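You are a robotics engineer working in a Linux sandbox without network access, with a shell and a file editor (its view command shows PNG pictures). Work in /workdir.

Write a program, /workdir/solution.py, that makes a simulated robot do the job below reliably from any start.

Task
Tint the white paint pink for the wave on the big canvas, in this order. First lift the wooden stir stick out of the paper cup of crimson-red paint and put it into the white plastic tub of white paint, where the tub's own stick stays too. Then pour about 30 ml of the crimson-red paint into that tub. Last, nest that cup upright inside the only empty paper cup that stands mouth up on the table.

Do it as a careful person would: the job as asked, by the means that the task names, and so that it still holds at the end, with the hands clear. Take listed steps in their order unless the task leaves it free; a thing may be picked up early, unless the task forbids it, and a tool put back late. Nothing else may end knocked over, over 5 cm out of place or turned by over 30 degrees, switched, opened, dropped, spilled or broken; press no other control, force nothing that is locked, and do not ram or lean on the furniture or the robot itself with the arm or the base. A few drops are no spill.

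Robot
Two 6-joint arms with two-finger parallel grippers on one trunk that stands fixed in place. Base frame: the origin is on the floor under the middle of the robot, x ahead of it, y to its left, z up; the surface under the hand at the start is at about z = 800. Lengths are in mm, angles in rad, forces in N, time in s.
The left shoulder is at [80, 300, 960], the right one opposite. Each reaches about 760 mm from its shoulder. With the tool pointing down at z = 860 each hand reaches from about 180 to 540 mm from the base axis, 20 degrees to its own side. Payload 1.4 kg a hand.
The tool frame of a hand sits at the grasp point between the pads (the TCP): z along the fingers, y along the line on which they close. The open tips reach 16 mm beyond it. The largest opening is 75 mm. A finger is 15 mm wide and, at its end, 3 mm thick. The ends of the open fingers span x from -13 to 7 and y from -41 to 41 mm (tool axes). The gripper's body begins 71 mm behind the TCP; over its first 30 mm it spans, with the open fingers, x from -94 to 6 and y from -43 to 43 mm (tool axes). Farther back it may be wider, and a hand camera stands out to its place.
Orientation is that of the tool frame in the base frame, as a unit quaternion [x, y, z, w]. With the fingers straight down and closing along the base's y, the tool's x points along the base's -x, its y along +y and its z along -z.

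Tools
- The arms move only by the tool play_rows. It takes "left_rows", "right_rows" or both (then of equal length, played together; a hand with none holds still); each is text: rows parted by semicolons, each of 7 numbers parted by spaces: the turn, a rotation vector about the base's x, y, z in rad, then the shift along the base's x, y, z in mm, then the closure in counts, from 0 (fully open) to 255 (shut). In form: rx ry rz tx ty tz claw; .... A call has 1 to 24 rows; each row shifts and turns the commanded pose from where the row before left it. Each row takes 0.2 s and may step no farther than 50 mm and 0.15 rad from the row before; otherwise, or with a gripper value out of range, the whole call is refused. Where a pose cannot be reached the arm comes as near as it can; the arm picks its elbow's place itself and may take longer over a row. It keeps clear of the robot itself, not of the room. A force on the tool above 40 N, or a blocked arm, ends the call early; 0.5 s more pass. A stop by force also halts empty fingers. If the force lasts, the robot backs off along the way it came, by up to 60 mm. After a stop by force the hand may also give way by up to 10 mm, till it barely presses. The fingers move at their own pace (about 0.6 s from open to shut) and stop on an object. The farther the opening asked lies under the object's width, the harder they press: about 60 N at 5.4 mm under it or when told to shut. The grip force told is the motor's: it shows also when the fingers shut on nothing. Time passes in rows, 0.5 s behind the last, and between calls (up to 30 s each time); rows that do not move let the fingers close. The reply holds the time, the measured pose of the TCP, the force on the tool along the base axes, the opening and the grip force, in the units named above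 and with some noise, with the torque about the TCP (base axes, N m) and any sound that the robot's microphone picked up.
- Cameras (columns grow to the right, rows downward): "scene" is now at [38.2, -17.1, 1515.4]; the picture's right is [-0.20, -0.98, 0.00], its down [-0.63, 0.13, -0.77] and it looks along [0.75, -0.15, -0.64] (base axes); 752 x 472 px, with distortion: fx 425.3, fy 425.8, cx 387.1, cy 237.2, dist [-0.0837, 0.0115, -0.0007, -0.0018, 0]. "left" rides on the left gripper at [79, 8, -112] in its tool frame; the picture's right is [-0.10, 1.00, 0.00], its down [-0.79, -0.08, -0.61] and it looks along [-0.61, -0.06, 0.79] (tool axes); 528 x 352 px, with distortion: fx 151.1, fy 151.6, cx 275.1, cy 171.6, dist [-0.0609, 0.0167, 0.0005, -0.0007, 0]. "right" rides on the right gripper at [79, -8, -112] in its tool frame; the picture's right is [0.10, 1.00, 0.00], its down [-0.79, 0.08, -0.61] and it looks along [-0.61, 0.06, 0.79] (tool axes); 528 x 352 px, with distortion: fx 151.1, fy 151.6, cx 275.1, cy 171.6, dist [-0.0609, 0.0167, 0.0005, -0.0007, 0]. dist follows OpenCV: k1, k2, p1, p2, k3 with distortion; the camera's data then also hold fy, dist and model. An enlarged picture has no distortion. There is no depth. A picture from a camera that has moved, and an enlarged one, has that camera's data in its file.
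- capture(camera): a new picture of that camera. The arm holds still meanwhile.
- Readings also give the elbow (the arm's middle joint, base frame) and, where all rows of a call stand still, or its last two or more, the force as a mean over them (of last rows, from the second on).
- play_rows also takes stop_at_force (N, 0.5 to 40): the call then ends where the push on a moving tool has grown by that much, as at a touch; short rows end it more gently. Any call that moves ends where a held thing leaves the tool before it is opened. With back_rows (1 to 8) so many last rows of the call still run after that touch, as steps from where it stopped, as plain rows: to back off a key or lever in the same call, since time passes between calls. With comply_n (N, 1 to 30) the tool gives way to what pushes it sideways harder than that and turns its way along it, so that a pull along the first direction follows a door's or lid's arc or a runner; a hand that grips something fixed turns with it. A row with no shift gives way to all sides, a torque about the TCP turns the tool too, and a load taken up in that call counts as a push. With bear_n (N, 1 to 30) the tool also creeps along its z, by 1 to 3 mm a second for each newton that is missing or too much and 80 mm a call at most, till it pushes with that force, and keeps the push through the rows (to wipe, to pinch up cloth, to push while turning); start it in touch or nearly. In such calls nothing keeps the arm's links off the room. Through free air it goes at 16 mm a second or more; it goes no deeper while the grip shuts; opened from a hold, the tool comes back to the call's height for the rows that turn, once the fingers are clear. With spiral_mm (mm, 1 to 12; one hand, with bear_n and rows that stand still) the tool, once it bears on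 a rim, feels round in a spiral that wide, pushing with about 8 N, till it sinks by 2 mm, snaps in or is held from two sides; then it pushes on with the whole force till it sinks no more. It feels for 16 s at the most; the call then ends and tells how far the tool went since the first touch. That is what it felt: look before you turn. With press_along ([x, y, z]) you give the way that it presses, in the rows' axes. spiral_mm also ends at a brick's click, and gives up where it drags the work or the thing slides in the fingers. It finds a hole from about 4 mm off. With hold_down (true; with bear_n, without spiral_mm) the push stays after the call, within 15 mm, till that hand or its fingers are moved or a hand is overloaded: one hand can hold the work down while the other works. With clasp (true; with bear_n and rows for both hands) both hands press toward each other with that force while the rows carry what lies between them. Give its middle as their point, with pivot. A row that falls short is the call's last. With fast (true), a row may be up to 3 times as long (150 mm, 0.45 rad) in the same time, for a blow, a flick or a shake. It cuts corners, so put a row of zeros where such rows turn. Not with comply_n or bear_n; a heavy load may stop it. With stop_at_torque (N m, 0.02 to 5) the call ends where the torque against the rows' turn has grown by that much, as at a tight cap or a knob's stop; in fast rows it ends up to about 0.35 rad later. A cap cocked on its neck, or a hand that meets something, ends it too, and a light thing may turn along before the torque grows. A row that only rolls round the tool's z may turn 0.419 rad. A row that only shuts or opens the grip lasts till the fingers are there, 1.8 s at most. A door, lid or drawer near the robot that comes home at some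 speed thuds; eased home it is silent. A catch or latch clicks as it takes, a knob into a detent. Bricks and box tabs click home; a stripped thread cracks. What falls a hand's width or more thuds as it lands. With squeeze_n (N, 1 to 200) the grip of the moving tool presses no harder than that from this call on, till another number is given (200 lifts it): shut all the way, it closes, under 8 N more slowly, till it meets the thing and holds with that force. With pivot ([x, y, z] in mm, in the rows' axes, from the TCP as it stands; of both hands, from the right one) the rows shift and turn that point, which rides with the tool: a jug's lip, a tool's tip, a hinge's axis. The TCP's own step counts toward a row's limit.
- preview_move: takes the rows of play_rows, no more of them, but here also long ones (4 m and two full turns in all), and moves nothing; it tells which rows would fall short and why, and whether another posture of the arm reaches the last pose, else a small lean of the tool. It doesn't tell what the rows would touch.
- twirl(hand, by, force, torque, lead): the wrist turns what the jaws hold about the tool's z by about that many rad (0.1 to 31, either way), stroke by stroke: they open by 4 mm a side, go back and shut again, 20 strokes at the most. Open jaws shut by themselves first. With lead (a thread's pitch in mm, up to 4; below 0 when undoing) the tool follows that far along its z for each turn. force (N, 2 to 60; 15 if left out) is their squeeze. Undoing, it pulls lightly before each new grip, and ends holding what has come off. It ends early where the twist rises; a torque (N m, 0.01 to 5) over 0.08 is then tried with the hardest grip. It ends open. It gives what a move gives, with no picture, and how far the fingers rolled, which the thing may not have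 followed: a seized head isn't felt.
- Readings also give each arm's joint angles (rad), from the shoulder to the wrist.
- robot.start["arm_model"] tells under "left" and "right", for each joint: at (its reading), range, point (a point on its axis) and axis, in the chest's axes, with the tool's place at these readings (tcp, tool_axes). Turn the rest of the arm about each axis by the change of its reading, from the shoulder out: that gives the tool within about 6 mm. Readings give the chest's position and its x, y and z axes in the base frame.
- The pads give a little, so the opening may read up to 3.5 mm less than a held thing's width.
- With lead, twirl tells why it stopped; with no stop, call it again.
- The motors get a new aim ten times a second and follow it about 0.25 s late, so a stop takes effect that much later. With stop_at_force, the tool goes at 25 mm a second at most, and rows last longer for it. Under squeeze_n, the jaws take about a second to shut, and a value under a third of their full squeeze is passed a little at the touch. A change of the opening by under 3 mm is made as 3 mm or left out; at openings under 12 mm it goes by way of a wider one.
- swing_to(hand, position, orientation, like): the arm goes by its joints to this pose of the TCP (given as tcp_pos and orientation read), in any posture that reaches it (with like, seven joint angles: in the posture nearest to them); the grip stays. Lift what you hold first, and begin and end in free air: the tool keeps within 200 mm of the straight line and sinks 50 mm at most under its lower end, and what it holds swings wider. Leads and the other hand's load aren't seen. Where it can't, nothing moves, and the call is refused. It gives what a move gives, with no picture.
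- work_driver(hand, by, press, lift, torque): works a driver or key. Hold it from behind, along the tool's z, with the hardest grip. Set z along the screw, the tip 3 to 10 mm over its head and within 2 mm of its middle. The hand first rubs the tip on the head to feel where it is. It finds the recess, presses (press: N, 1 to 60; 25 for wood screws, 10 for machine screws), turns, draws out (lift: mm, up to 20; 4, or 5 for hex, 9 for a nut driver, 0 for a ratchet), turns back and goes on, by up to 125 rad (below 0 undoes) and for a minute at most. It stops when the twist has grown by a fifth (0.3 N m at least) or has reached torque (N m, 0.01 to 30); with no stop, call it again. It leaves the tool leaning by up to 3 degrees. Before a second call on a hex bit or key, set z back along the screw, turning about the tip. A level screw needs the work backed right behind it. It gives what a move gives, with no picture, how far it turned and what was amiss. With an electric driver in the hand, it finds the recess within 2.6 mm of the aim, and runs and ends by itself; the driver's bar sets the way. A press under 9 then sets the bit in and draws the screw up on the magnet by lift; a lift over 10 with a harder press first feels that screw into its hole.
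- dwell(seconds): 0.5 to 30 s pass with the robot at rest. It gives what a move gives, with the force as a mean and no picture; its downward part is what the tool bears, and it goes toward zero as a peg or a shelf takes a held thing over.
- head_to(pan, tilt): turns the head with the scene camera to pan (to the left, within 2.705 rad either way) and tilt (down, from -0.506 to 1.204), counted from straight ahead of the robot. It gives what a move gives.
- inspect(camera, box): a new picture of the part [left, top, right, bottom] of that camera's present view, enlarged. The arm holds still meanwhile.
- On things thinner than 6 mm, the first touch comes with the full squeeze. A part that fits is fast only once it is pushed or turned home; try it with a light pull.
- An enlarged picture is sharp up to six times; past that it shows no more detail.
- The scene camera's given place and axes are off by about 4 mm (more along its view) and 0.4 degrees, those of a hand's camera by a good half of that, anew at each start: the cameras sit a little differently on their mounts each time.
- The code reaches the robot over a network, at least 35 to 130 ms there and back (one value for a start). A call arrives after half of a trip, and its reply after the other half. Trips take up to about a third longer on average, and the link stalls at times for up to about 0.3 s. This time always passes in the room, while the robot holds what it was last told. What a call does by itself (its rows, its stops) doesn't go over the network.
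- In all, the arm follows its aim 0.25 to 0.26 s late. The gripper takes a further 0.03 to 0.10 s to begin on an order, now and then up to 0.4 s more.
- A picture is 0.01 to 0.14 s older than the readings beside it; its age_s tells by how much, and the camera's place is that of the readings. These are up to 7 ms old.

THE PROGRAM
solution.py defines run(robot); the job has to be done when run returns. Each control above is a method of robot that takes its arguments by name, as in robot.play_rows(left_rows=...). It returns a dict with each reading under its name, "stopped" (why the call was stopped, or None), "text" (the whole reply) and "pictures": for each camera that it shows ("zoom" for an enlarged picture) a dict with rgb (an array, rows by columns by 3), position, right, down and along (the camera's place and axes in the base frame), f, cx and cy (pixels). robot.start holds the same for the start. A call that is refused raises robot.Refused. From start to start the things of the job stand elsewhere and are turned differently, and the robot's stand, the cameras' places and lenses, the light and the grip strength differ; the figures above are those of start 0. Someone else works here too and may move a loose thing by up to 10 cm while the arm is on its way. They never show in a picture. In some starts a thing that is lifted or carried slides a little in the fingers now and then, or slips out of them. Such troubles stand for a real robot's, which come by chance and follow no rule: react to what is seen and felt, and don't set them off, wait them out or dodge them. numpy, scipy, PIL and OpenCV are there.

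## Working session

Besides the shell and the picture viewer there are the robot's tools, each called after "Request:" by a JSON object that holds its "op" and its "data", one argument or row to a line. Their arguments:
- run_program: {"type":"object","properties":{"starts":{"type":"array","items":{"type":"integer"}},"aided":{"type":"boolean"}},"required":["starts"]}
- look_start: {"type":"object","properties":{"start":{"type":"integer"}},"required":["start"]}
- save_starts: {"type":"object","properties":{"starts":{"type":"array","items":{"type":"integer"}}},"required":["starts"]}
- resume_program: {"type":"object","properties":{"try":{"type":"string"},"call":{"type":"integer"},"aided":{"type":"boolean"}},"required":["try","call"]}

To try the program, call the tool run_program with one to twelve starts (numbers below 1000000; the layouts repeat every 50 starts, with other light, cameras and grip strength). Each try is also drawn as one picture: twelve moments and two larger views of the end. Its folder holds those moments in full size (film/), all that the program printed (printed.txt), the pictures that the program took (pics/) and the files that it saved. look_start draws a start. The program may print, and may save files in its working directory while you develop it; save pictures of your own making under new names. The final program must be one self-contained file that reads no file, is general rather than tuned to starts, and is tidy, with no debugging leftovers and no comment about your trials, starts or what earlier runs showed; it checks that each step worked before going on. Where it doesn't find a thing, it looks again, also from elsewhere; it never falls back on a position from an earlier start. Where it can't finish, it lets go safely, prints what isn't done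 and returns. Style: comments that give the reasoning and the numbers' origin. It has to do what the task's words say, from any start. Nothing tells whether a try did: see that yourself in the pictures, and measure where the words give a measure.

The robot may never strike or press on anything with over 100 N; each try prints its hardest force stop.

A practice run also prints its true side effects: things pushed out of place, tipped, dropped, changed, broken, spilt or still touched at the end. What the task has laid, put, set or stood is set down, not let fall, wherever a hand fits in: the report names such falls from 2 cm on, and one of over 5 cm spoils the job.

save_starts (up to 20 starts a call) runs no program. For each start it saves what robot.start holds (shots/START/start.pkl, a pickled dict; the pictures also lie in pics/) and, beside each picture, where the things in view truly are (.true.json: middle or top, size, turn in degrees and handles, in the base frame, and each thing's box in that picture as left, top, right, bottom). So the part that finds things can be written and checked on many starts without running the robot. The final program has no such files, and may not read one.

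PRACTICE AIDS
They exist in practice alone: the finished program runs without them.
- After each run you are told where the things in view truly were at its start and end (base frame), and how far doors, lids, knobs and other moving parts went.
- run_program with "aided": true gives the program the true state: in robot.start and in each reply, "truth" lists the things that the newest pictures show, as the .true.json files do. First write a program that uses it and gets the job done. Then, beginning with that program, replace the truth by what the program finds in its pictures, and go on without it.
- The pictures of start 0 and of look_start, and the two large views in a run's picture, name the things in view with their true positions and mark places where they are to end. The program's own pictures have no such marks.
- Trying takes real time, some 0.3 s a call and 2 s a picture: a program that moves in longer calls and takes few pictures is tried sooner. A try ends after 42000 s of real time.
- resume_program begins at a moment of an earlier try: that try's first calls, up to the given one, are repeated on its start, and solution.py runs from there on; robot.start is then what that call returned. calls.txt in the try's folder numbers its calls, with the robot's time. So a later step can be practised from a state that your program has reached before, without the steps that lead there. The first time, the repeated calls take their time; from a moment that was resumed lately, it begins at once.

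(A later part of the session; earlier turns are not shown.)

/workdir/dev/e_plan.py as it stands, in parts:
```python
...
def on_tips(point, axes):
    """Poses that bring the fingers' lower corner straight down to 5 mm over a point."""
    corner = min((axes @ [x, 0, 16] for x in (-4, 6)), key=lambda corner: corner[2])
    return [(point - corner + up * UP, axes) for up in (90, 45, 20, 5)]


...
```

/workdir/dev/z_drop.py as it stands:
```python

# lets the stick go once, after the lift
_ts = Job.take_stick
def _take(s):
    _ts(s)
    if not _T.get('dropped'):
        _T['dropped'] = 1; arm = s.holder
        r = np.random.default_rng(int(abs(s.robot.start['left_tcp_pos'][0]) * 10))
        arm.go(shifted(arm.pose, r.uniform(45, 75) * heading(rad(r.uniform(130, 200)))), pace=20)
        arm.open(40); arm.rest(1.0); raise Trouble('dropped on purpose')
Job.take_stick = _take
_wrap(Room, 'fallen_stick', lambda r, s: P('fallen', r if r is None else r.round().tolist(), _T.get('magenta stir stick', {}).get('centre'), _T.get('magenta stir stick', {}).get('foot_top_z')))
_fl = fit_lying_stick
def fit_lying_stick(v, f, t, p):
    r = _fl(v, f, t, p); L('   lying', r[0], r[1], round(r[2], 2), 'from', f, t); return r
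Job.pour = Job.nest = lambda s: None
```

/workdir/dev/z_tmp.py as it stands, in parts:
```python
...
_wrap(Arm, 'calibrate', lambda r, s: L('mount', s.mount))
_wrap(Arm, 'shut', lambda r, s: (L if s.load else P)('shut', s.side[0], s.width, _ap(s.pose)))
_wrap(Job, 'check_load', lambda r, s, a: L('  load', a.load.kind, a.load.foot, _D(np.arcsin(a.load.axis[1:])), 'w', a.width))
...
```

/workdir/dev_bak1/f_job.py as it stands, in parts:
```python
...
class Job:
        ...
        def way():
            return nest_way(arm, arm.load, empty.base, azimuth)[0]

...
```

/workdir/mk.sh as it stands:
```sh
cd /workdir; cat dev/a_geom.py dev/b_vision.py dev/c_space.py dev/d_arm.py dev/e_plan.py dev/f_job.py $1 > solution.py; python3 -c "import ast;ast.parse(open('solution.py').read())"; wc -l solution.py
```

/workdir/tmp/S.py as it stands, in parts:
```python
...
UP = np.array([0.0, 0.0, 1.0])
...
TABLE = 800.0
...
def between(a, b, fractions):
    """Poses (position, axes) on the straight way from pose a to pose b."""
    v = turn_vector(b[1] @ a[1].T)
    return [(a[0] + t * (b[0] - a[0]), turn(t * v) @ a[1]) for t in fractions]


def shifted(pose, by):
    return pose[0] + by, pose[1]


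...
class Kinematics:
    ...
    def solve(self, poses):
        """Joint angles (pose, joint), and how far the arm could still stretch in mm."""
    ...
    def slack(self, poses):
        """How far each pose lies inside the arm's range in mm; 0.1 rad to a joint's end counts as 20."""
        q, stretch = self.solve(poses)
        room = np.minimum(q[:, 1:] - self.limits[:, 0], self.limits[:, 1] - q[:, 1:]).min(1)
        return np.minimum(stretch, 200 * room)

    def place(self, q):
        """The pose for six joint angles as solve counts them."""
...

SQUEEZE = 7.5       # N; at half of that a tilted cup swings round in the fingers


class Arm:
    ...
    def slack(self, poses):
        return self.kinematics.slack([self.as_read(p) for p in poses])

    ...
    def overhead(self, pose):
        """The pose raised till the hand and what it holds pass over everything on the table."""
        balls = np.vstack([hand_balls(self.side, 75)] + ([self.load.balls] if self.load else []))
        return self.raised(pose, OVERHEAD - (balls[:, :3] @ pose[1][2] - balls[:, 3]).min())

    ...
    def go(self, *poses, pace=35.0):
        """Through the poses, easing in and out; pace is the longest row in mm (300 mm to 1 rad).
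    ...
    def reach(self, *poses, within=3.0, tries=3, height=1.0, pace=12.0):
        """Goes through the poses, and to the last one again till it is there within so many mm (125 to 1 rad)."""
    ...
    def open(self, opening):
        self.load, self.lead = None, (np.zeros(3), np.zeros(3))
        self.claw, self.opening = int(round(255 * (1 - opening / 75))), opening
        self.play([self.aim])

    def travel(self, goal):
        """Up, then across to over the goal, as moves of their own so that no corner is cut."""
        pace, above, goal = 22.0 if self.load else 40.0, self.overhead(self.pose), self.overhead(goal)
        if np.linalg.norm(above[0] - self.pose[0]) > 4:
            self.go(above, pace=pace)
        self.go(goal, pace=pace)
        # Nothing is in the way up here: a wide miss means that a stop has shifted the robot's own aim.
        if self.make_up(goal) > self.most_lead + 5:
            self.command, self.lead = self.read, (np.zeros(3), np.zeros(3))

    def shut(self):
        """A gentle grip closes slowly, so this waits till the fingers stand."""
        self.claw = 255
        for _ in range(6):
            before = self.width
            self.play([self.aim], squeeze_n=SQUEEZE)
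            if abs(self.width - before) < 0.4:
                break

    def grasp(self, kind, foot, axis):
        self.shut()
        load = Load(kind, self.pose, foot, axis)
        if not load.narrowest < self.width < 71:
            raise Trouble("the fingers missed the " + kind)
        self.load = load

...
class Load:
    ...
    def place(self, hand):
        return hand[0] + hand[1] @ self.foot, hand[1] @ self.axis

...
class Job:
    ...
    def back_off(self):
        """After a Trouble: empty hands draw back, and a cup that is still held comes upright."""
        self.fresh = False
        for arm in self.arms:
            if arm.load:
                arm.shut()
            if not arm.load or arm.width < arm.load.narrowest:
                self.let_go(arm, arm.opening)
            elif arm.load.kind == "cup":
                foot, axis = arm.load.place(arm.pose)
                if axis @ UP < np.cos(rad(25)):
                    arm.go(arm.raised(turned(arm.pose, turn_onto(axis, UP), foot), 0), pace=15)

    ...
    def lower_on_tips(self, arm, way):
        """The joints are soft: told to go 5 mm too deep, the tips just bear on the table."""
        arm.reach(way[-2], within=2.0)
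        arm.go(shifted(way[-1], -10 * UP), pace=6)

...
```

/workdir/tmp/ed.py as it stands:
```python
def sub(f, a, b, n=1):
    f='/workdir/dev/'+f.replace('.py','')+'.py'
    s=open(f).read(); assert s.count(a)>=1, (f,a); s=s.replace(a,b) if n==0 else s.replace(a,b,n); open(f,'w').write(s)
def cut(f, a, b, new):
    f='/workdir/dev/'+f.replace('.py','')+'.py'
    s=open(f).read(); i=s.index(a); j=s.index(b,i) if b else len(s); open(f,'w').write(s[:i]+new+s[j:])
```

```bash
cd /workdir; for s in 12 7; do echo == $s; awk '$1>=50 && $1<=190' runs/062_start$s/log.txt | cut -c1-190 | grep -v survey | grep -v weak; done
```

```text
== 12
 54   sight [-2.2  3.3 -4.8] ax [-1.1  0.3] off [ 5.5 -4.2  5.1] twist [0.3 1.1 0. ] tcp-base [ 12.1  92.2 164.3]
 55 reach r [420.8 -36.1 906.5] az-30 p79 miss [ 0.7 -0.1 -0.4] tw [0.1 0.3 0.2] lead [ 0.5  0.4 -0.7] slack 48
 57   sight [-0.5  0.3 -1.1] ax [ 1.6 -2.6] off [3.  0.3 1.9] twist [-2.3 -0.5 -0. ] tcp-base [  5.3 101.1 102.8]
 58 reach r [420.8 -36.1 861.5] az-30 p79 miss [1.  0.2 0.5] tw [-0.  -0.2  0. ] lead [ 0.5  0.4 -0.7] slack 44
 59 reach r [420.8 -36.1 861.5] az-30 p79 miss [1.  0.1 0.6] tw [-0.  -0.2  0. ] lead [ 0.5  0.4 -0.7] slack 44
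 61    lying [519.6 -55.4 800.8] [372.  -28.8 798.4] 1.0 from [523.3 -57.1 800. ] [375.  -26.3 800. ]
 62 reach r [418.  -37.4 835.6] az-30 p79 miss [ 1.5 -1.3  0.7] tw [-0.1 -0.2 -0.1] lead [ 0.5  0.4 -0.7] slack 44
 64    lying [519.2 -54.3 800.9] [371.6 -27.6 798. ] 1.0 from [519.6 -55.4 800.8] [372.  -28.8 798.4]
 65 reach r [417.6 -36.2 835.4] az-30 p79 miss [ 1.7  0.3 -0.8] tw [-0.  -0.2  0.1] lead [ 0.5  0.4 -0.7] slack 44
 68 shut r 15.8 [419.  -37.1 816.8] az-31 p78
 71    NOTE {'right hand out of reach, approached as far as the arm can': 'row 6 (row 6: joint 6 at its end (1 is at the shoulder); short by 17.0 mm and 0.07 rad)'}
 72    NOTE {'right hand out of reach, approached as far as the arm can': 'row 1 (row 1: joint 6 at its end (1 is at the shoulder); short by 28.0 mm and 0.122 rad)'}
 73    NOTE {'right hand out of reach, approached as far as the arm can': 'row 2 (row 2: joint 6 at its end (1 is at the shoulder); short by 3.0 mm and 0.017 rad)'}
 74    NOTE {'right hand out of reach, approached as far as the arm can': 'row 1 (row 1: joint 6 at its end (1 is at the shoulder); short by 29.0 mm and 0.105 rad)'}
 75    NOTE {'right hand out of reach, approached as far as the arm can': 'row 1 (row 1: joint 6 at its end (1 is at the shoulder); short by 35.0 mm and 0.122 rad)'}
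 76    NOTE {'right hand out of reach, approached as far as the arm can': 'row 1 (row 1: joint 6 at its end (1 is at the shoulder); short by 28.0 mm and 0.07 rad)'}
 77    NOTE {'right hand out of reach, approached as far as the arm can': 'row 1 (row 1: joint 6 at its end (1 is at the shoulder); short by 41.0 mm and 0.14 rad)'}
 78    NOTE {'right hand out of reach, approached as far as the arm can': 'row 1 (row 1: joint 6 at its end (1 is at the shoulder); short by 5.0 mm and 0.017 rad)'}
 79    NOTE {'right hand out of reach, approached as far as the arm can': 'row 1 (row 1: joint 6 at its end (1 is at the shoulder); short by 30.0 mm and 0.087 rad)'}
 80    NOTE {'right hand out of reach, approached as far as the arm can': 'row 1 (row 1: joint 6 at its end (1 is at the shoulder); short by 40.0 mm and 0.14 rad)'}
 81    NOTE {'right hand out of reach, approached as far as the arm can': 'row 1 (row 1: joint 6 at its end (1 is at the shoulder); short by 4.0 mm and 0.017 rad)'}
 81 TROUBLE 81 the right arm fell short
 83    NOTE {'right hand out of reach, approached as far as the arm can': 'row 1 (row 1: joint 6 at its end (1 is at the shoulder); short by 37.0 mm and 0.14 rad)'}
 83 shut r 0.0 [382.6 -87.8 949.4] az-20 p78
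 83 release stick [484.1 -86.5 932.6] tilt 90.6
 84    NOTE {'right hand out of reach, approached as far as the arm can': 'row 1 (row 1: joint 6 at its end (1 is at the shoulder); short by 36.0 mm and 0.14 rad)'}
 95    lying [516.2 -58.  809. ] [369.4 -27.2 810.5] 1.0 from [523.4 -57.6 800. ] [376.6 -26.4 800. ]
 95 fallen [[522.0, -59.0, 800.0], [374.0, -28.0, 800.0]] [445.0, -44.0, 801.0] [800.0, 802.0]
100   sight [ 1.4 -1.2  0.7] ax [-1.   1.5] off [ 4.4 -2.7  3.5] twist [-0.8  0.5 -0. ] tcp-base [  7.1  92.5 162.8]
101 reach r [420.3 -37.5 906.5] az-30 p79 miss [-0.1 -0.5  1.1] tw [ 0.5 -0.3  0.1] lead [ 0.8 -0.1 -2.3] slack 47
103   sight [-0.2  0.1 -1.2] ax [ 0.9 -1.6] off [2.9 0.3 2. ] twist [-2.5 -0.4 -0. ] tcp-base [  4.9  97.9 105.9]
104 reach r [420.3 -37.5 861.5] az-30 p79 miss [ 1.4 -1.1 -0. ] tw [ 0.  -0.6  0.2] lead [ 0.8 -0.1 -2.3] slack 43
105 reach r [420.3 -37.5 861.5] az-30 p79 miss [ 0.9 -1.4  0.2] tw [-0.  -0.  -0.1] lead [ 0.8 -0.1 -2.3] slack 44
107    lying [519.  -57.3 799.8] [371.5 -30.1 799.2] 1.0 from [522.5 -58.7 800. ] [374.5 -27.6 800. ]
108 reach r [417.4 -38.9 835.9] az-30 p79 miss [ 0.2 -0.4 -0. ] tw [ 0.1 -0.4  0.1] lead [ 0.8 -0.1 -2.3] slack 44
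110    lying [518.2 -54.5 799.3] [370.6 -28.3 799. ] 1.0 from [519.  -57.3 799.8] [371.5 -30.1 799.2]
111 reach r [416.6 -36.7 835.6] az-30 p79 miss [-0.  -1.7  0.2] tw [ 0.2 -0.2  0. ] lead [ 0.8 -0.1 -2.3] slack 45
114 shut r 0.0 [418.7 -38.6 818.2] az-29 p78
114 TROUBLE 114 the fingers missed the stick
128    lying [517.4 -56.3 808.7] [371.  -23.6 810.1] 1.0 from [523.4 -54.6 800. ] [376.6 -23.4 800. ]
128 fallen [[523.0, -57.0, 800.0], [376.0, -24.0, 800.0]] [445.0, -44.0, 801.0] [800.0, 802.0]
133 reach r [396.9 -28.8 907.1] az5 p68 miss [0.6 1.  0.5] tw [ 0.   0.2 -0.2] lead [-0.1  2.  -2. ] slack 106
136 reach r [396.9 -28.8 862.1] az5 p68 miss [-0.3  0.7  0.8] tw [-0.3 -0.   0.2] lead [-0.1  2.  -2. ] slack 125
137 reach r [396.9 -28.8 862.1] az5 p68 miss [ 0.4 -0.5  0.5] tw [-0.3  0.1  0.1] lead [-0.1  2.  -2. ] slack 125
139    lying [518.3 -54.7 804.1] [370.7 -28.2 808.6] 0.73 from [523.4 -57.  800. ] [375.9 -23.9 800. ]
140 reach r [391.9 -32.1 845. ] az5 p68 miss [0.9 0.3 1.8] tw [-0.1  0.1 -0.2] lead [-0.1  2.  -2. ] slack 136
142    lying [517.9 -53.7 804.2] [370.3 -27.3 806.6] 0.65 from [518.3 -54.7 804.1] [370.7 -28.2 808.6]
143 reach r [391.5 -31.2 843.3] az5 p68 miss [-0.7  0.5  0.8] tw [-0.2  0.4 -0.2] lead [-0.1  2.  -2. ] slack 136
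145    TRUTH magenta stir stick [448.0, -27.0, 801.0] -177.0 0 [800.0, 802.0]
146 shut r 14.2 [392.8 -28.3 819.9] az6 p68
147    TRUTH magenta stir stick [445.0, -28.0, 891.0] -177.0 1 [889.0, 893.0]
148    TRUTH magenta stir stick [444.0, -27.0, 939.0] -177.0 2 [936.0, 942.0]
149    TRUTH magenta stir stick [364.0, -241.0, 940.0] 139.0 3 [936.0, 944.0]
150    TRUTH magenta stir stick [258.0, -436.0, 941.0] 94.0 4 [936.0, 946.0]
151    TRUTH magenta stir stick [265.0, -438.0, 817.0] 94.0 3 [813.0, 821.0]
152    TRUTH magenta stir stick [261.0, -435.0, 815.0] 94.0 3 [811.0, 819.0]
153    TRUTH magenta stir stick [264.0, -437.0, 818.0] 94.0 3 [814.0, 822.0]
153 reach r [ 260.  -379.6  837.1] az-84 p68 miss [ 2.  -0.2  1.8] tw [ 0.2 -0.3 -0. ] lead [-0.1 -0.  -2.1] slack 106
154    TRUTH magenta stir stick [264.0, -437.0, 801.0] 95.0 0 [800.0, 802.0]
154 release stick [ 237.9 -506.   803. ] tilt 89.1
166    lying [ 270.  -506.1  808.9] [ 257.2 -356.6  809. ] 0.88 from [ 274.8 -506.6  800. ] [ 259.2 -357.4  800. ]
166 fallen [[273.0, -513.0, 800.0], [260.0, -361.0, 800.0]] [264.0, -437.0, 801.0] [800.0, 802.0]
170   sight [-14.3   8.   -7.7] ax [0.5 0.8] off [ 15.9 -10.    2.6] twist [-1.6 -0.9 -0. ] tcp-base [-325.2 -321.   158.8]
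171 reach r [ 261.8 -380.9  906.3] az-85 p68 miss [ 0.2 -0.   1.5] tw [-0.2 -0.6  0.3] lead [ 0.9 -0.2 -0.3] slack 112
173   sight [ 3.  -6.  -0.7] ax [0.3 0.2] off [12.4 -4.3  1.8] twist [-1.5 -1.1 -0. ] tcp-base [-155.3 -242.3  107. ]
174 reach r [ 261.8 -380.9  861.3] az-85 p68 miss [ 0.5 -1.1  2.3] tw [-0.  -0.7  0.2] lead [ 0.9 -0.2 -0.3] slack 94
176 reach r [ 261.8 -380.9  861.3] az-85 p68 miss [-0.6 -0.1  1.1] tw [-0.1  0.3  0.3] lead [-1.6 -0.5 -1.8] slack 96
178    lying [ 283.1 -514.6  793.3] [ 267.2 -365.8  804.3] 1.0 from [ 273.  -512.5  800. ] [ 260.1 -361.2  800. ]
179    TRUTH magenta stir stick [295.0, -380.0, 801.0] 96.0 0 [800.0, 802.0]
179 reach r [ 269.3 -385.4  839. ] az-85 p68 miss [-1.3  0.3  0.4] tw [-0.1  0.3  0.3] lead [-1.6 -0.5 -1.8] slack 90
181    lying [ 283.1 -514.6  793.3] [ 267.2 -365.8  804.3] 0.0 from [ 283.1 -514.6  793.3] [ 267.2 -365.8  804.3]
181 TROUBLE 181 the fallen stick does not show
== 7
 51    lying [564.2 -43.4 792.4] [435.3  31.9 806.9] 0.8 from [561.6 -42.7 800. ] [434.4  36.7 800. ]
 51 fallen [[559.0, -43.0, 800.0], [439.0, 32.0, 800.0]] [498.0, -2.0, 811.0] [800.0, 823.0]
 55   sight [-6.3 -7.2 -3.2] ax [ 1.1 -0. ] off [-5.9  0.6  4.5] twist [-1.8 -1.1 -0. ] tcp-base [-217.    18.2  158.1]
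 56 reach l [505.5  -9.5 906.7] az-32 p57 miss [0.1 0.2 0.3] tw [ 0.  -0.   0.2] lead [ 0.1 -0.2 -0.4] slack 43
 58   sight [-0.6  0.1  0.6] ax [0.  0.1] off [-5.3  0.3  3.8] twist [-1.7 -1.1 -0. ] tcp-base [-219.6   10.7  106.2]
 59 reach l [505.5  -9.5 861.7] az-32 p57 miss [ 0.4 -0.2 -1.1] tw [-0.1  0.3 -0.1] lead [ 0.1 -0.2 -0.4] slack 57
 60 reach l [505.5  -9.5 861.7] az-32 p57 miss [ 0.5 -0.9 -1.1] tw [-0.2  0.1 -0.1] lead [ 0.1 -0.2 -0.4] slack 57
 62    lying [554.5 -35.2 803.1] [428.5  41.1 831.6] 0.98 from [558.6 -42.9 800. ] [439.2  32.2 800. ]
 64 reach l [494.3   1.3 852.7] az-32 p57 miss [ 0.5  0.4 -2.6] tw [0.2 0.3 0. ] lead [ 0.5 -0.2  2.3] slack 74
 66    lying [553.9 -32.3 803.7] [427.7  44.  831. ] 0.99 from [554.5 -35.2 803.1] [428.5  41.1 831.6]
 68 reach l [493.6   4.2 852.8] az-32 p57 miss [-0.4  0.3  0. ] tw [ 0. -0.  0.] lead [1.  0.9 3.9] slack 77
 71 shut l 0.0 [493.4   5.4 830.5] az-32 p57
 71 TROUBLE 71 the fingers missed the stick
 84    lying [565.1 -43.7 791.1] [436.8  32.6 805.7] 0.74 from [564.6 -45.7 800. ] [437.4  33.7 800. ]
 84 fallen [[559.0, -43.0, 800.0], [440.0, 33.0, 800.0]] [498.0, -2.0, 811.0] [800.0, 823.0]
 84 TROUBLE 84 no arm has a clear way
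 94    lying [563.8 -43.4 792.8] [435.1  32.2 807.9] 0.85 from [561.6 -42.7 800. ] [434.4  36.7 800. ]
 94 fallen [[559.0, -43.0, 800.0], [440.0, 33.0, 800.0]] [498.0, -2.0, 811.0] [800.0, 823.0]
 94 TROUBLE 94 no arm has a clear way
104    lying [563.7 -43.4 793. ] [435.   32.2 808. ] 0.83 from [561.6 -42.7 800. ] [434.4  36.7 800. ]
104 fallen [[559.0, -43.0, 800.0], [440.0, 33.0, 800.0]] [498.0, -2.0, 811.0] [800.0, 823.0]
104 TROUBLE 104 no arm has a clear way
113 peak MB 212 limit (-1, -1) (-1, -1)
```

```bash
cd /workdir/tmp; python3 - <<'E'
from ed import *
sub('e_plan','''    """Poses that bring the fingers' lower corner straight down to 5 mm over a point."""
    corner = min((axes @ [x, 0, 16] for x in (-4, 6)), key=lambda corner: corner[2])
    return [(point - corner + up * UP, axes) for up in (90, 45, 20, 5)]''','''    """Poses that bring the fingers' lower corner straight down through a point, to 5 mm over the table."""
    corner = min((axes @ [x, 0, 16] for x in (-4, 6)), key=lambda corner: corner[2])
    return [(point * [1, 1, 0] - corner + (TABLE + up) * UP, axes) for up in (90, 45, 25, 5)]''')
sub('f_job','''        """The joints are soft: told to go 5 mm too deep, the tips just bear on the table."""
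        arm.reach(way[-2], within=2.0)
        arm.go(shifted(way[-1], -10 * UP), pace=6)''','''        """A lying stick is 2 mm high, so the tips have to bear on the table: the soft arm aims 12 mm too deep."""
        arm.reach(way[-2], within=2.0)
        arm.go(shifted(way[-1], -17 * UP), pace=6)''')
sub('d_arm','''SQUEEZE = 7.5       # N; at half of that a tilted cup swings round in the fingers
''','''# In N. At half of its squeeze a tilted cup swings round in the fingers; much more would flatten it.
SQUEEZE = {"cup": 7.5, "stick": 20.0}
''')
sub('d_arm','''    def shut(self):''','''    def shut(self, kind):''')
sub('d_arm','squeeze_n=SQUEEZE)','squeeze_n=SQUEEZE[kind])')
sub('d_arm','''        self.shut()
        load =''','''        self.shut(kind)
        load =''')
sub('f_job','arm.shut()','arm.shut(arm.load.kind)')
sub('d_arm','''        self.go(goal, pace=pace)
        # Nothing''','''        if self.slack(between(above, goal, np.linspace(0, 1, 9))).min() < -15:     # the wrist has to roll the long way
            self.go(self.overhead(self.kinematics.place(self.kinematics.solve([above, goal])[0].mean(0))), pace=pace)
        self.go(goal, pace=pace)
        # Nothing''')
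E
cd ..; sed -i "s/_wrap(Arm, 'shut', lambda r, s: (L if s.load else P)('shut', s.side\[0\], s.width, _ap(s.pose)))/_wrap(Arm, 'shut', lambda r, s, k: (L if s.load else P)('shut', s.side[0], s.width, _ap(s.pose), 'F', s.reply[s.side + '_force'], 'dz %.1f' % (s.read[0][2] - s.command[0][2])))/" dev/z_dbg.py; grep -n "'shut'" dev/z_dbg.py; cat dev/z_dbg.py dev/z_drop.py > dev/z_tmp.py; sh mk.sh dev/z_tmp.py
```

```text
38:_wrap(Arm, 'shut', lambda r, s, k: (L if s.load else P)('shut', s.side[0], s.width, _ap(s.pose), 'F', s.reply[s.side + '_force'], 'dz %.1f' % (s.read[0][2] - s.command[0][2])))
1860 solution.py
```

Request:
{"op": "run_program", "data": {
  "starts": [7,33,12,18],
  "aided": true
}}

```text
start 7: the program ran to its end; ended at 74 s after 88 calls; force stops 0; side effects: none; picture: runs/063_start7/film.png
truly, at the start (base frame, mm): magenta stir stick middle [625.0, -62.0, 867.0], turned 148.0 degrees; white paint tub middle [460.0, -135.0, 854.0], turned 90.0 degrees; magenta paint cup middle [643.0, -73.0, 839.0], turned 90.0 degrees; empty paper cup middle [720.0, 124.0, 839.0], turned 159.0 degrees; white stir stick middle [457.0, -126.0, 861.0], turned 109.0 degrees; upturned paper cup middle [604.0, -178.0, 839.0], turned -50.0 degrees; airbrush middle [472.0, 42.0, 808.0], turned 179.0 degrees; airbrush trigger middle [462.0, 15.0, 811.0], slid to -0.0 (shut 0.0, open 3.0); blue stir stick middle [708.0, -18.0, 867.0], turned -173.0 degrees; large wet canvas middle [800.0, -450.0, 893.0], turned 90.0 degrees; blue paint cup middle [729.0, -16.0, 839.0], turned 90.0 degrees
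truly, at the end (base frame, mm): magenta stir stick middle [490.0, -3.0, 812.0], turned 143.0 degrees; white paint tub middle [460.0, -135.0, 854.0], turned 90.0 degrees; magenta paint cup middle [642.0, -72.0, 839.0], turned 90.0 degrees; empty paper cup middle [720.0, 124.0, 839.0], turned 159.0 degrees; white stir stick middle [457.0, -126.0, 861.0], turned 109.0 degrees; upturned paper cup middle [604.0, -178.0, 839.0], turned -50.0 degrees
truly, parts that move: airbrush trigger slides from 0 (shut) to 3 (open) mm: -0 at the start, -0 to -0 on the way, -0 at the end
Setback: dropped on purpose
Setback: no arm has a clear way
Setback: no arm has a clear way
Setback: no arm has a clear way
Setback: no arm has a clear way
Not done: the stick is not in the tub; the paint is not poured; the cup is not nested
shut l 14.2 [596.9 -51.1 909.1] az-30 p25 F [-1.1, 1.1, 0.7] dz 7.2
release stick [566.8 -56.  892.7] tilt 36.5
TROUBLE 38 dropped on purpose
fallen [[546.0, -52.0, 800.0], [438.0, 40.0, 800.0]] [490.0, -3.0, 812.0] [800.0, 825.0]
TROUBLE 49 no arm has a clear way
fallen [[546.0, -52.0, 800.0], [438.0, 40.0, 800.0]] [490.0, -3.0, 812.0] [800.0, 825.0]
TROUBLE 59 no arm has a clear way
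fallen [[546.0, -52.0, 800.0], [438.0, 40.0, 800.0]] [490.0, -3.0, 812.0] [800.0, 825.0]
TROUBLE 69 no arm has a clear way
fallen [[546.0, -52.0, 800.0], [438.0, 40.0, 800.0]] [490.0, -3.0, 812.0] [800.0, 825.0]
TROUBLE 79 no arm has a clear way
peak MB 212 limit (-1, -1) (-1, -1)

start 33: the program ran to its end; ended at 83 s after 89 calls; force stops 0; side effects: none; picture: runs/063_start33/film.png
truly, at the start (base frame, mm): magenta stir stick middle [725.0, -62.0, 867.0], turned 148.0 degrees; white paint tub middle [560.0, -135.0, 854.0], turned 90.0 degrees; magenta paint cup middle [743.0, -73.0, 839.0], turned 90.0 degrees; empty paper cup middle [737.0, 63.0, 839.0], turned 99.0 degrees; white stir stick middle [557.0, -126.0, 861.0], turned 109.0 degrees; airbrush middle [572.0, 42.0, 808.0], turned 179.0 degrees; upturned paper cup middle [704.0, -178.0, 839.0], turned -50.0 degrees
truly, at the end (base frame, mm): magenta stir stick middle [596.0, -23.0, 807.0], turned 142.0 degrees; white paint tub middle [560.0, -135.0, 854.0], turned 90.0 degrees; magenta paint cup middle [743.0, -73.0, 839.0], turned 90.0 degrees; empty paper cup middle [737.0, 63.0, 839.0], turned 99.0 degrees; white stir stick middle [557.0, -126.0, 861.0], turned 109.0 degrees
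truly, parts that move: airbrush trigger slides from 0 (shut) to 3 (open) mm: -0 at the start, -0 to -0 on the way, -0 at the end
Setback: dropped on purpose
Setback: the stick is not in the tub
Setback: the stick is not in the tub
Setback: the stick is not in the tub
Setback: the stick is not in the tub
Not done: the stick is not in the tub; the paint is not poured; the cup is not nested
shut l 14.5 [688.1 -45.3 896.8] az-32 p21 F [-0.3, 0.1, -0.6] dz 5.3
release stick [671.1 -62.  896.7] tilt 34.2
TROUBLE 40 dropped on purpose
fallen None [596.0, -23.0, 807.0] [800.0, 815.0]
fallen None [596.0, -23.0, 807.0] [800.0, 815.0]
TROUBLE 51 the stick is not in the tub
fallen None [596.0, -23.0, 807.0] [800.0, 815.0]
fallen None [596.0, -23.0, 807.0] [800.0, 815.0]
TROUBLE 61 the stick is not in the tub
fallen None [596.0, -23.0, 807.0] [800.0, 815.0]
fallen None [596.0, -23.0, 807.0] [800.0, 815.0]
TROUBLE 71 the stick is not in the tub
fallen None [596.0, -23.0, 807.0] [800.0, 815.0]
fallen None [596.0, -23.0, 807.0] [800.0, 815.0]
TROUBLE 81 the stick is not in the tub
peak MB 211 limit (-1, -1) (-1, -1)

start 12: the program ran to its end; ended at 183 s after 140 calls; force stops 0; side effects: none; picture: runs/063_start12/film.png
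truly, at the start (base frame, mm): magenta stir stick middle [575.0, -62.0, 867.0], turned 148.0 degrees; white paint tub middle [410.0, -135.0, 854.0], turned 90.0 degrees; magenta paint cup middle [593.0, -73.0, 839.0], turned 90.0 degrees; empty paper cup middle [723.0, 106.0, 839.0], turned -162.0 degrees; white stir stick middle [407.0, -126.0, 861.0], turned 109.0 degrees; upturned paper cup middle [554.0, -178.0, 839.0], turned -50.0 degrees; airbrush middle [422.0, 42.0, 808.0], turned 179.0 degrees; airbrush trigger middle [412.0, 15.0, 811.0], slid to -0.0 (shut 0.0, open 3.0); blue stir stick middle [658.0, -18.0, 867.0], turned -173.0 degrees; large wet canvas middle [750.0, -450.0, 893.0], turned 90.0 degrees; blue paint cup middle [679.0, -16.0, 839.0], turned 90.0 degrees
truly, at the end (base frame, mm): magenta stir stick middle [408.0, -148.0, 864.0], turned -152.0 degrees; white paint tub middle [410.0, -135.0, 854.0], turned 90.0 degrees; magenta paint cup middle [597.0, -63.0, 839.0], turned 107.0 degrees; empty paper cup middle [723.0, 106.0, 839.0], turned -162.0 degrees; white stir stick middle [406.0, -127.0, 861.0], turned 109.0 degrees; upturned paper cup middle [554.0, -178.0, 839.0], turned -50.0 degrees; upturned paper cup middle [554.0, -722.0, 839.0], turned -50.0 degrees
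truly, parts that move: airbrush trigger slides from 0 (shut) to 3 (open) mm: -0 at the start, -0 to -0 on the way, -0 at the end
Setback: dropped on purpose
Done: about 0 ml poured.
shut l 14.2 [557.5 -43.8 907.9] az-28 p25 F [-4.2, 3.1, 0.5] dz 4.2
release stick [528.4 -78.2 894.8] tilt 34.3
TROUBLE 38 dropped on purpose
fallen [[528.0, -53.0, 800.0], [384.0, -9.0, 800.0]] [452.0, -33.0, 801.0] [800.0, 802.0]
shut r 14.2 [413.  -16.9 817.3] az-11 p78 F [-0.7, -1.0, 5.8] dz 17.0
release stick [ 254.2 -511.   798. ] tilt 86.8
fallen [[253.0, -515.0, 800.0], [294.0, -369.0, 800.0]] [271.0, -443.0, 801.0] [800.0, 802.0]
shut r 14.2 [ 299.1 -404.4  816.1] az-103 p65 F [1.5, 2.9, 7.2] dz 11.5
release stick [ 441.3 -127.9  804.7] tilt 11.8
peak MB 212 limit (-1, -1) (-1, -1)

start 18: the program ran to its end; ended at 193 s after 160 calls; force stops 0; side effects: none; picture: runs/063_start18/film.png
truly, at the start (base frame, mm): magenta stir stick middle [575.0, -62.0, 867.0], turned 148.0 degrees; white paint tub middle [410.0, -135.0, 854.0], turned 90.0 degrees; magenta paint cup middle [593.0, -73.0, 839.0], turned 90.0 degrees; empty paper cup middle [674.0, 94.0, 839.0], turned 152.0 degrees; white stir stick middle [407.0, -126.0, 861.0], turned 109.0 degrees; upturned paper cup middle [554.0, -178.0, 839.0], turned -50.0 degrees; airbrush middle [422.0, 42.0, 808.0], turned 179.0 degrees; airbrush trigger middle [412.0, 15.0, 811.0], slid to -0.0 (shut 0.0, open 3.0); large wet canvas middle [750.0, -450.0, 893.0], turned 90.0 degrees; blue stir stick middle [658.0, -18.0, 867.0], turned -173.0 degrees; blue paint cup middle [679.0, -16.0, 839.0], turned 90.0 degrees; upturned paper cup middle [554.0, -722.0, 839.0], turned -50.0 degrees
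truly, at the end (base frame, mm): magenta stir stick middle [463.0, -14.0, 810.0], turned 152.0 degrees; white paint tub middle [410.0, -135.0, 854.0], turned 90.0 degrees; magenta paint cup middle [593.0, -72.0, 839.0], turned 92.0 degrees; empty paper cup middle [674.0, 94.0, 839.0], turned 152.0 degrees; white stir stick middle [407.0, -126.0, 861.0], turned 109.0 degrees; upturned paper cup middle [554.0, -178.0, 839.0], turned -50.0 degrees; upturned paper cup middle [554.0, -722.0, 839.0], turned -50.0 degrees
truly, parts that move: airbrush trigger slides from 0 (shut) to 3 (open) mm: -0 at the start, -0 to -0 on the way, -0 at the end
Setback: dropped on purpose
Setback: the fallen stick does not show
Setback: the fallen stick does not show
Setback: the fallen stick does not show
Setback: the fallen stick does not show
Not done: the stick is not in the tub; the paint is not poured; the cup is not nested
shut l 14.2 [548.7 -45.1 906.8] az-28 p25 F [-3.6, 2.6, 0.5] dz 2.3
release stick [530.2 -62.3 897.3] tilt 36.6
TROUBLE 40 dropped on purpose
fallen [[532.0, -45.0, 800.0], [410.0, 26.0, 800.0]] [463.0, -14.0, 810.0] [800.0, 820.0]
TROUBLE 63 the fallen stick does not show
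fallen [[532.0, -45.0, 800.0], [410.0, 26.0, 800.0]] [463.0, -14.0, 810.0] [800.0, 820.0]
TROUBLE 88 the fallen stick does not show
fallen [[532.0, -45.0, 800.0], [410.0, 26.0, 800.0]] [463.0, -14.0, 810.0] [800.0, 820.0]
TROUBLE 117 the fallen stick does not show
fallen [[532.0, -45.0, 800.0], [410.0, 26.0, 800.0]] [463.0, -14.0, 810.0] [800.0, 820.0]
TROUBLE 147 the fallen stick does not show
peak MB 212 limit (-1, -1) (-1, -1)
```

```bash
cd /workdir; export OMP_NUM_THREADS=1 OPENBLAS_NUM_THREADS=1; grep -E "lying|sight|reach" runs/063_start18/log.txt | awk '$1>45 && $1<66' | cut -c1-170; grep lying runs/063_start33/log.txt | head -2;  python3 - <<'E'
import glob,cv2,numpy as np
ims=[]
for s,c in ((7,49),(33,50),(18,51),(18,63)):
    run='runs/063_start%d'%s
    calls=[l.split() for l in open(run+'/calls.txt')]
    pc=[int(x[0]) for x in calls if x[-1] in('inspect','capture')]; fs=[f for f in sorted(glob.glob(run+'/pics/*.png')) if '/000_' not in f]
    it=[(c_,f) for c_,f in zip(pc,fs) if c-10<=c_<=c]
    print(s,[(c_,f[-13:]) for c_,f in it if 'scene' in f], it[-1])
    im=cv2.imread(it[-1][1]); ims.append(cv2.resize(im,(480,int(480*im.shape[0]/im.shape[1]))))
h=max(i.shape[0] for i in ims)
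cv2.imwrite('tmp/m.png',np.hstack([np.pad(i,((0,h-i.shape[0]),(0,0),(0,0))) for i in ims]))
E
```

```text
 51    lying [538.5 -45.3 790.5] [407.3  26.1 804.2] 0.75 from [534.6 -48.7 800. ] [407.4  30.7 800. ]
 55   sight [-0.9 19.1 -6.4] ax [ 0.3 -2. ] off [ 5.2 -9.8 -8.1] twist [ 3.4  0.5 -0. ] tcp-base [-337.2    9.7  163.9]
 56 reach l [469.7  -8.7 907.1] az-30 p68 miss [0.1 0.6 0.1] tw [0.1 0.1 0.3] lead [ 0.3  0.8 -0.4] slack 50
 58   sight [6.4 4.8 0.2] ax [-0.4 -0.1] off [ -0.4 -14.4  -5.8] twist [ 3.3  0.9 -0. ] tcp-base [-342.5   20.4  109.5]
 59 reach l [469.7  -8.7 862.1] az-30 p68 miss [1.1 2.1 1.6] tw [ 0.4 -0.1  0.4] lead [ 0.3  0.8 -0.4] slack 66
 61 reach l [469.7  -8.7 862.1] az-30 p68 miss [ 0.1 -1.3  1.7] tw [0.  0.  0.1] lead [ 0.5 -1.1  1.3] slack 66
 63    lying [544.6 -35.2 810.9] [410.8  32.4 808.7] 0.11 from [531.8 -44.7 800. ] [409.6  26.3 800. ]
 50    lying [663.9 -71.4 792.7] [544.9  19.7 798.3] 0.42 from [660.5 -78.2 800. ] [545.5  18.2 800. ]
 51    lying [663.  -72.2 795.6] [544.5  19.7 798.9] 0.44 from [660.5 -78.2 800. ] [545.5  18.2 800. ]
7 [(42, '049_scene.png')] (49, 'runs/063_start7/pics/056_zoom.png')
33 [(44, '052_scene.png')] (50, 'runs/063_start33/pics/058_zoom.png')
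18 [(44, '051_scene.png')] (51, 'runs/063_start18/pics/058_zoom.png')
18 [] (63, 'runs/063_start18/pics/074_zoom.png')
```

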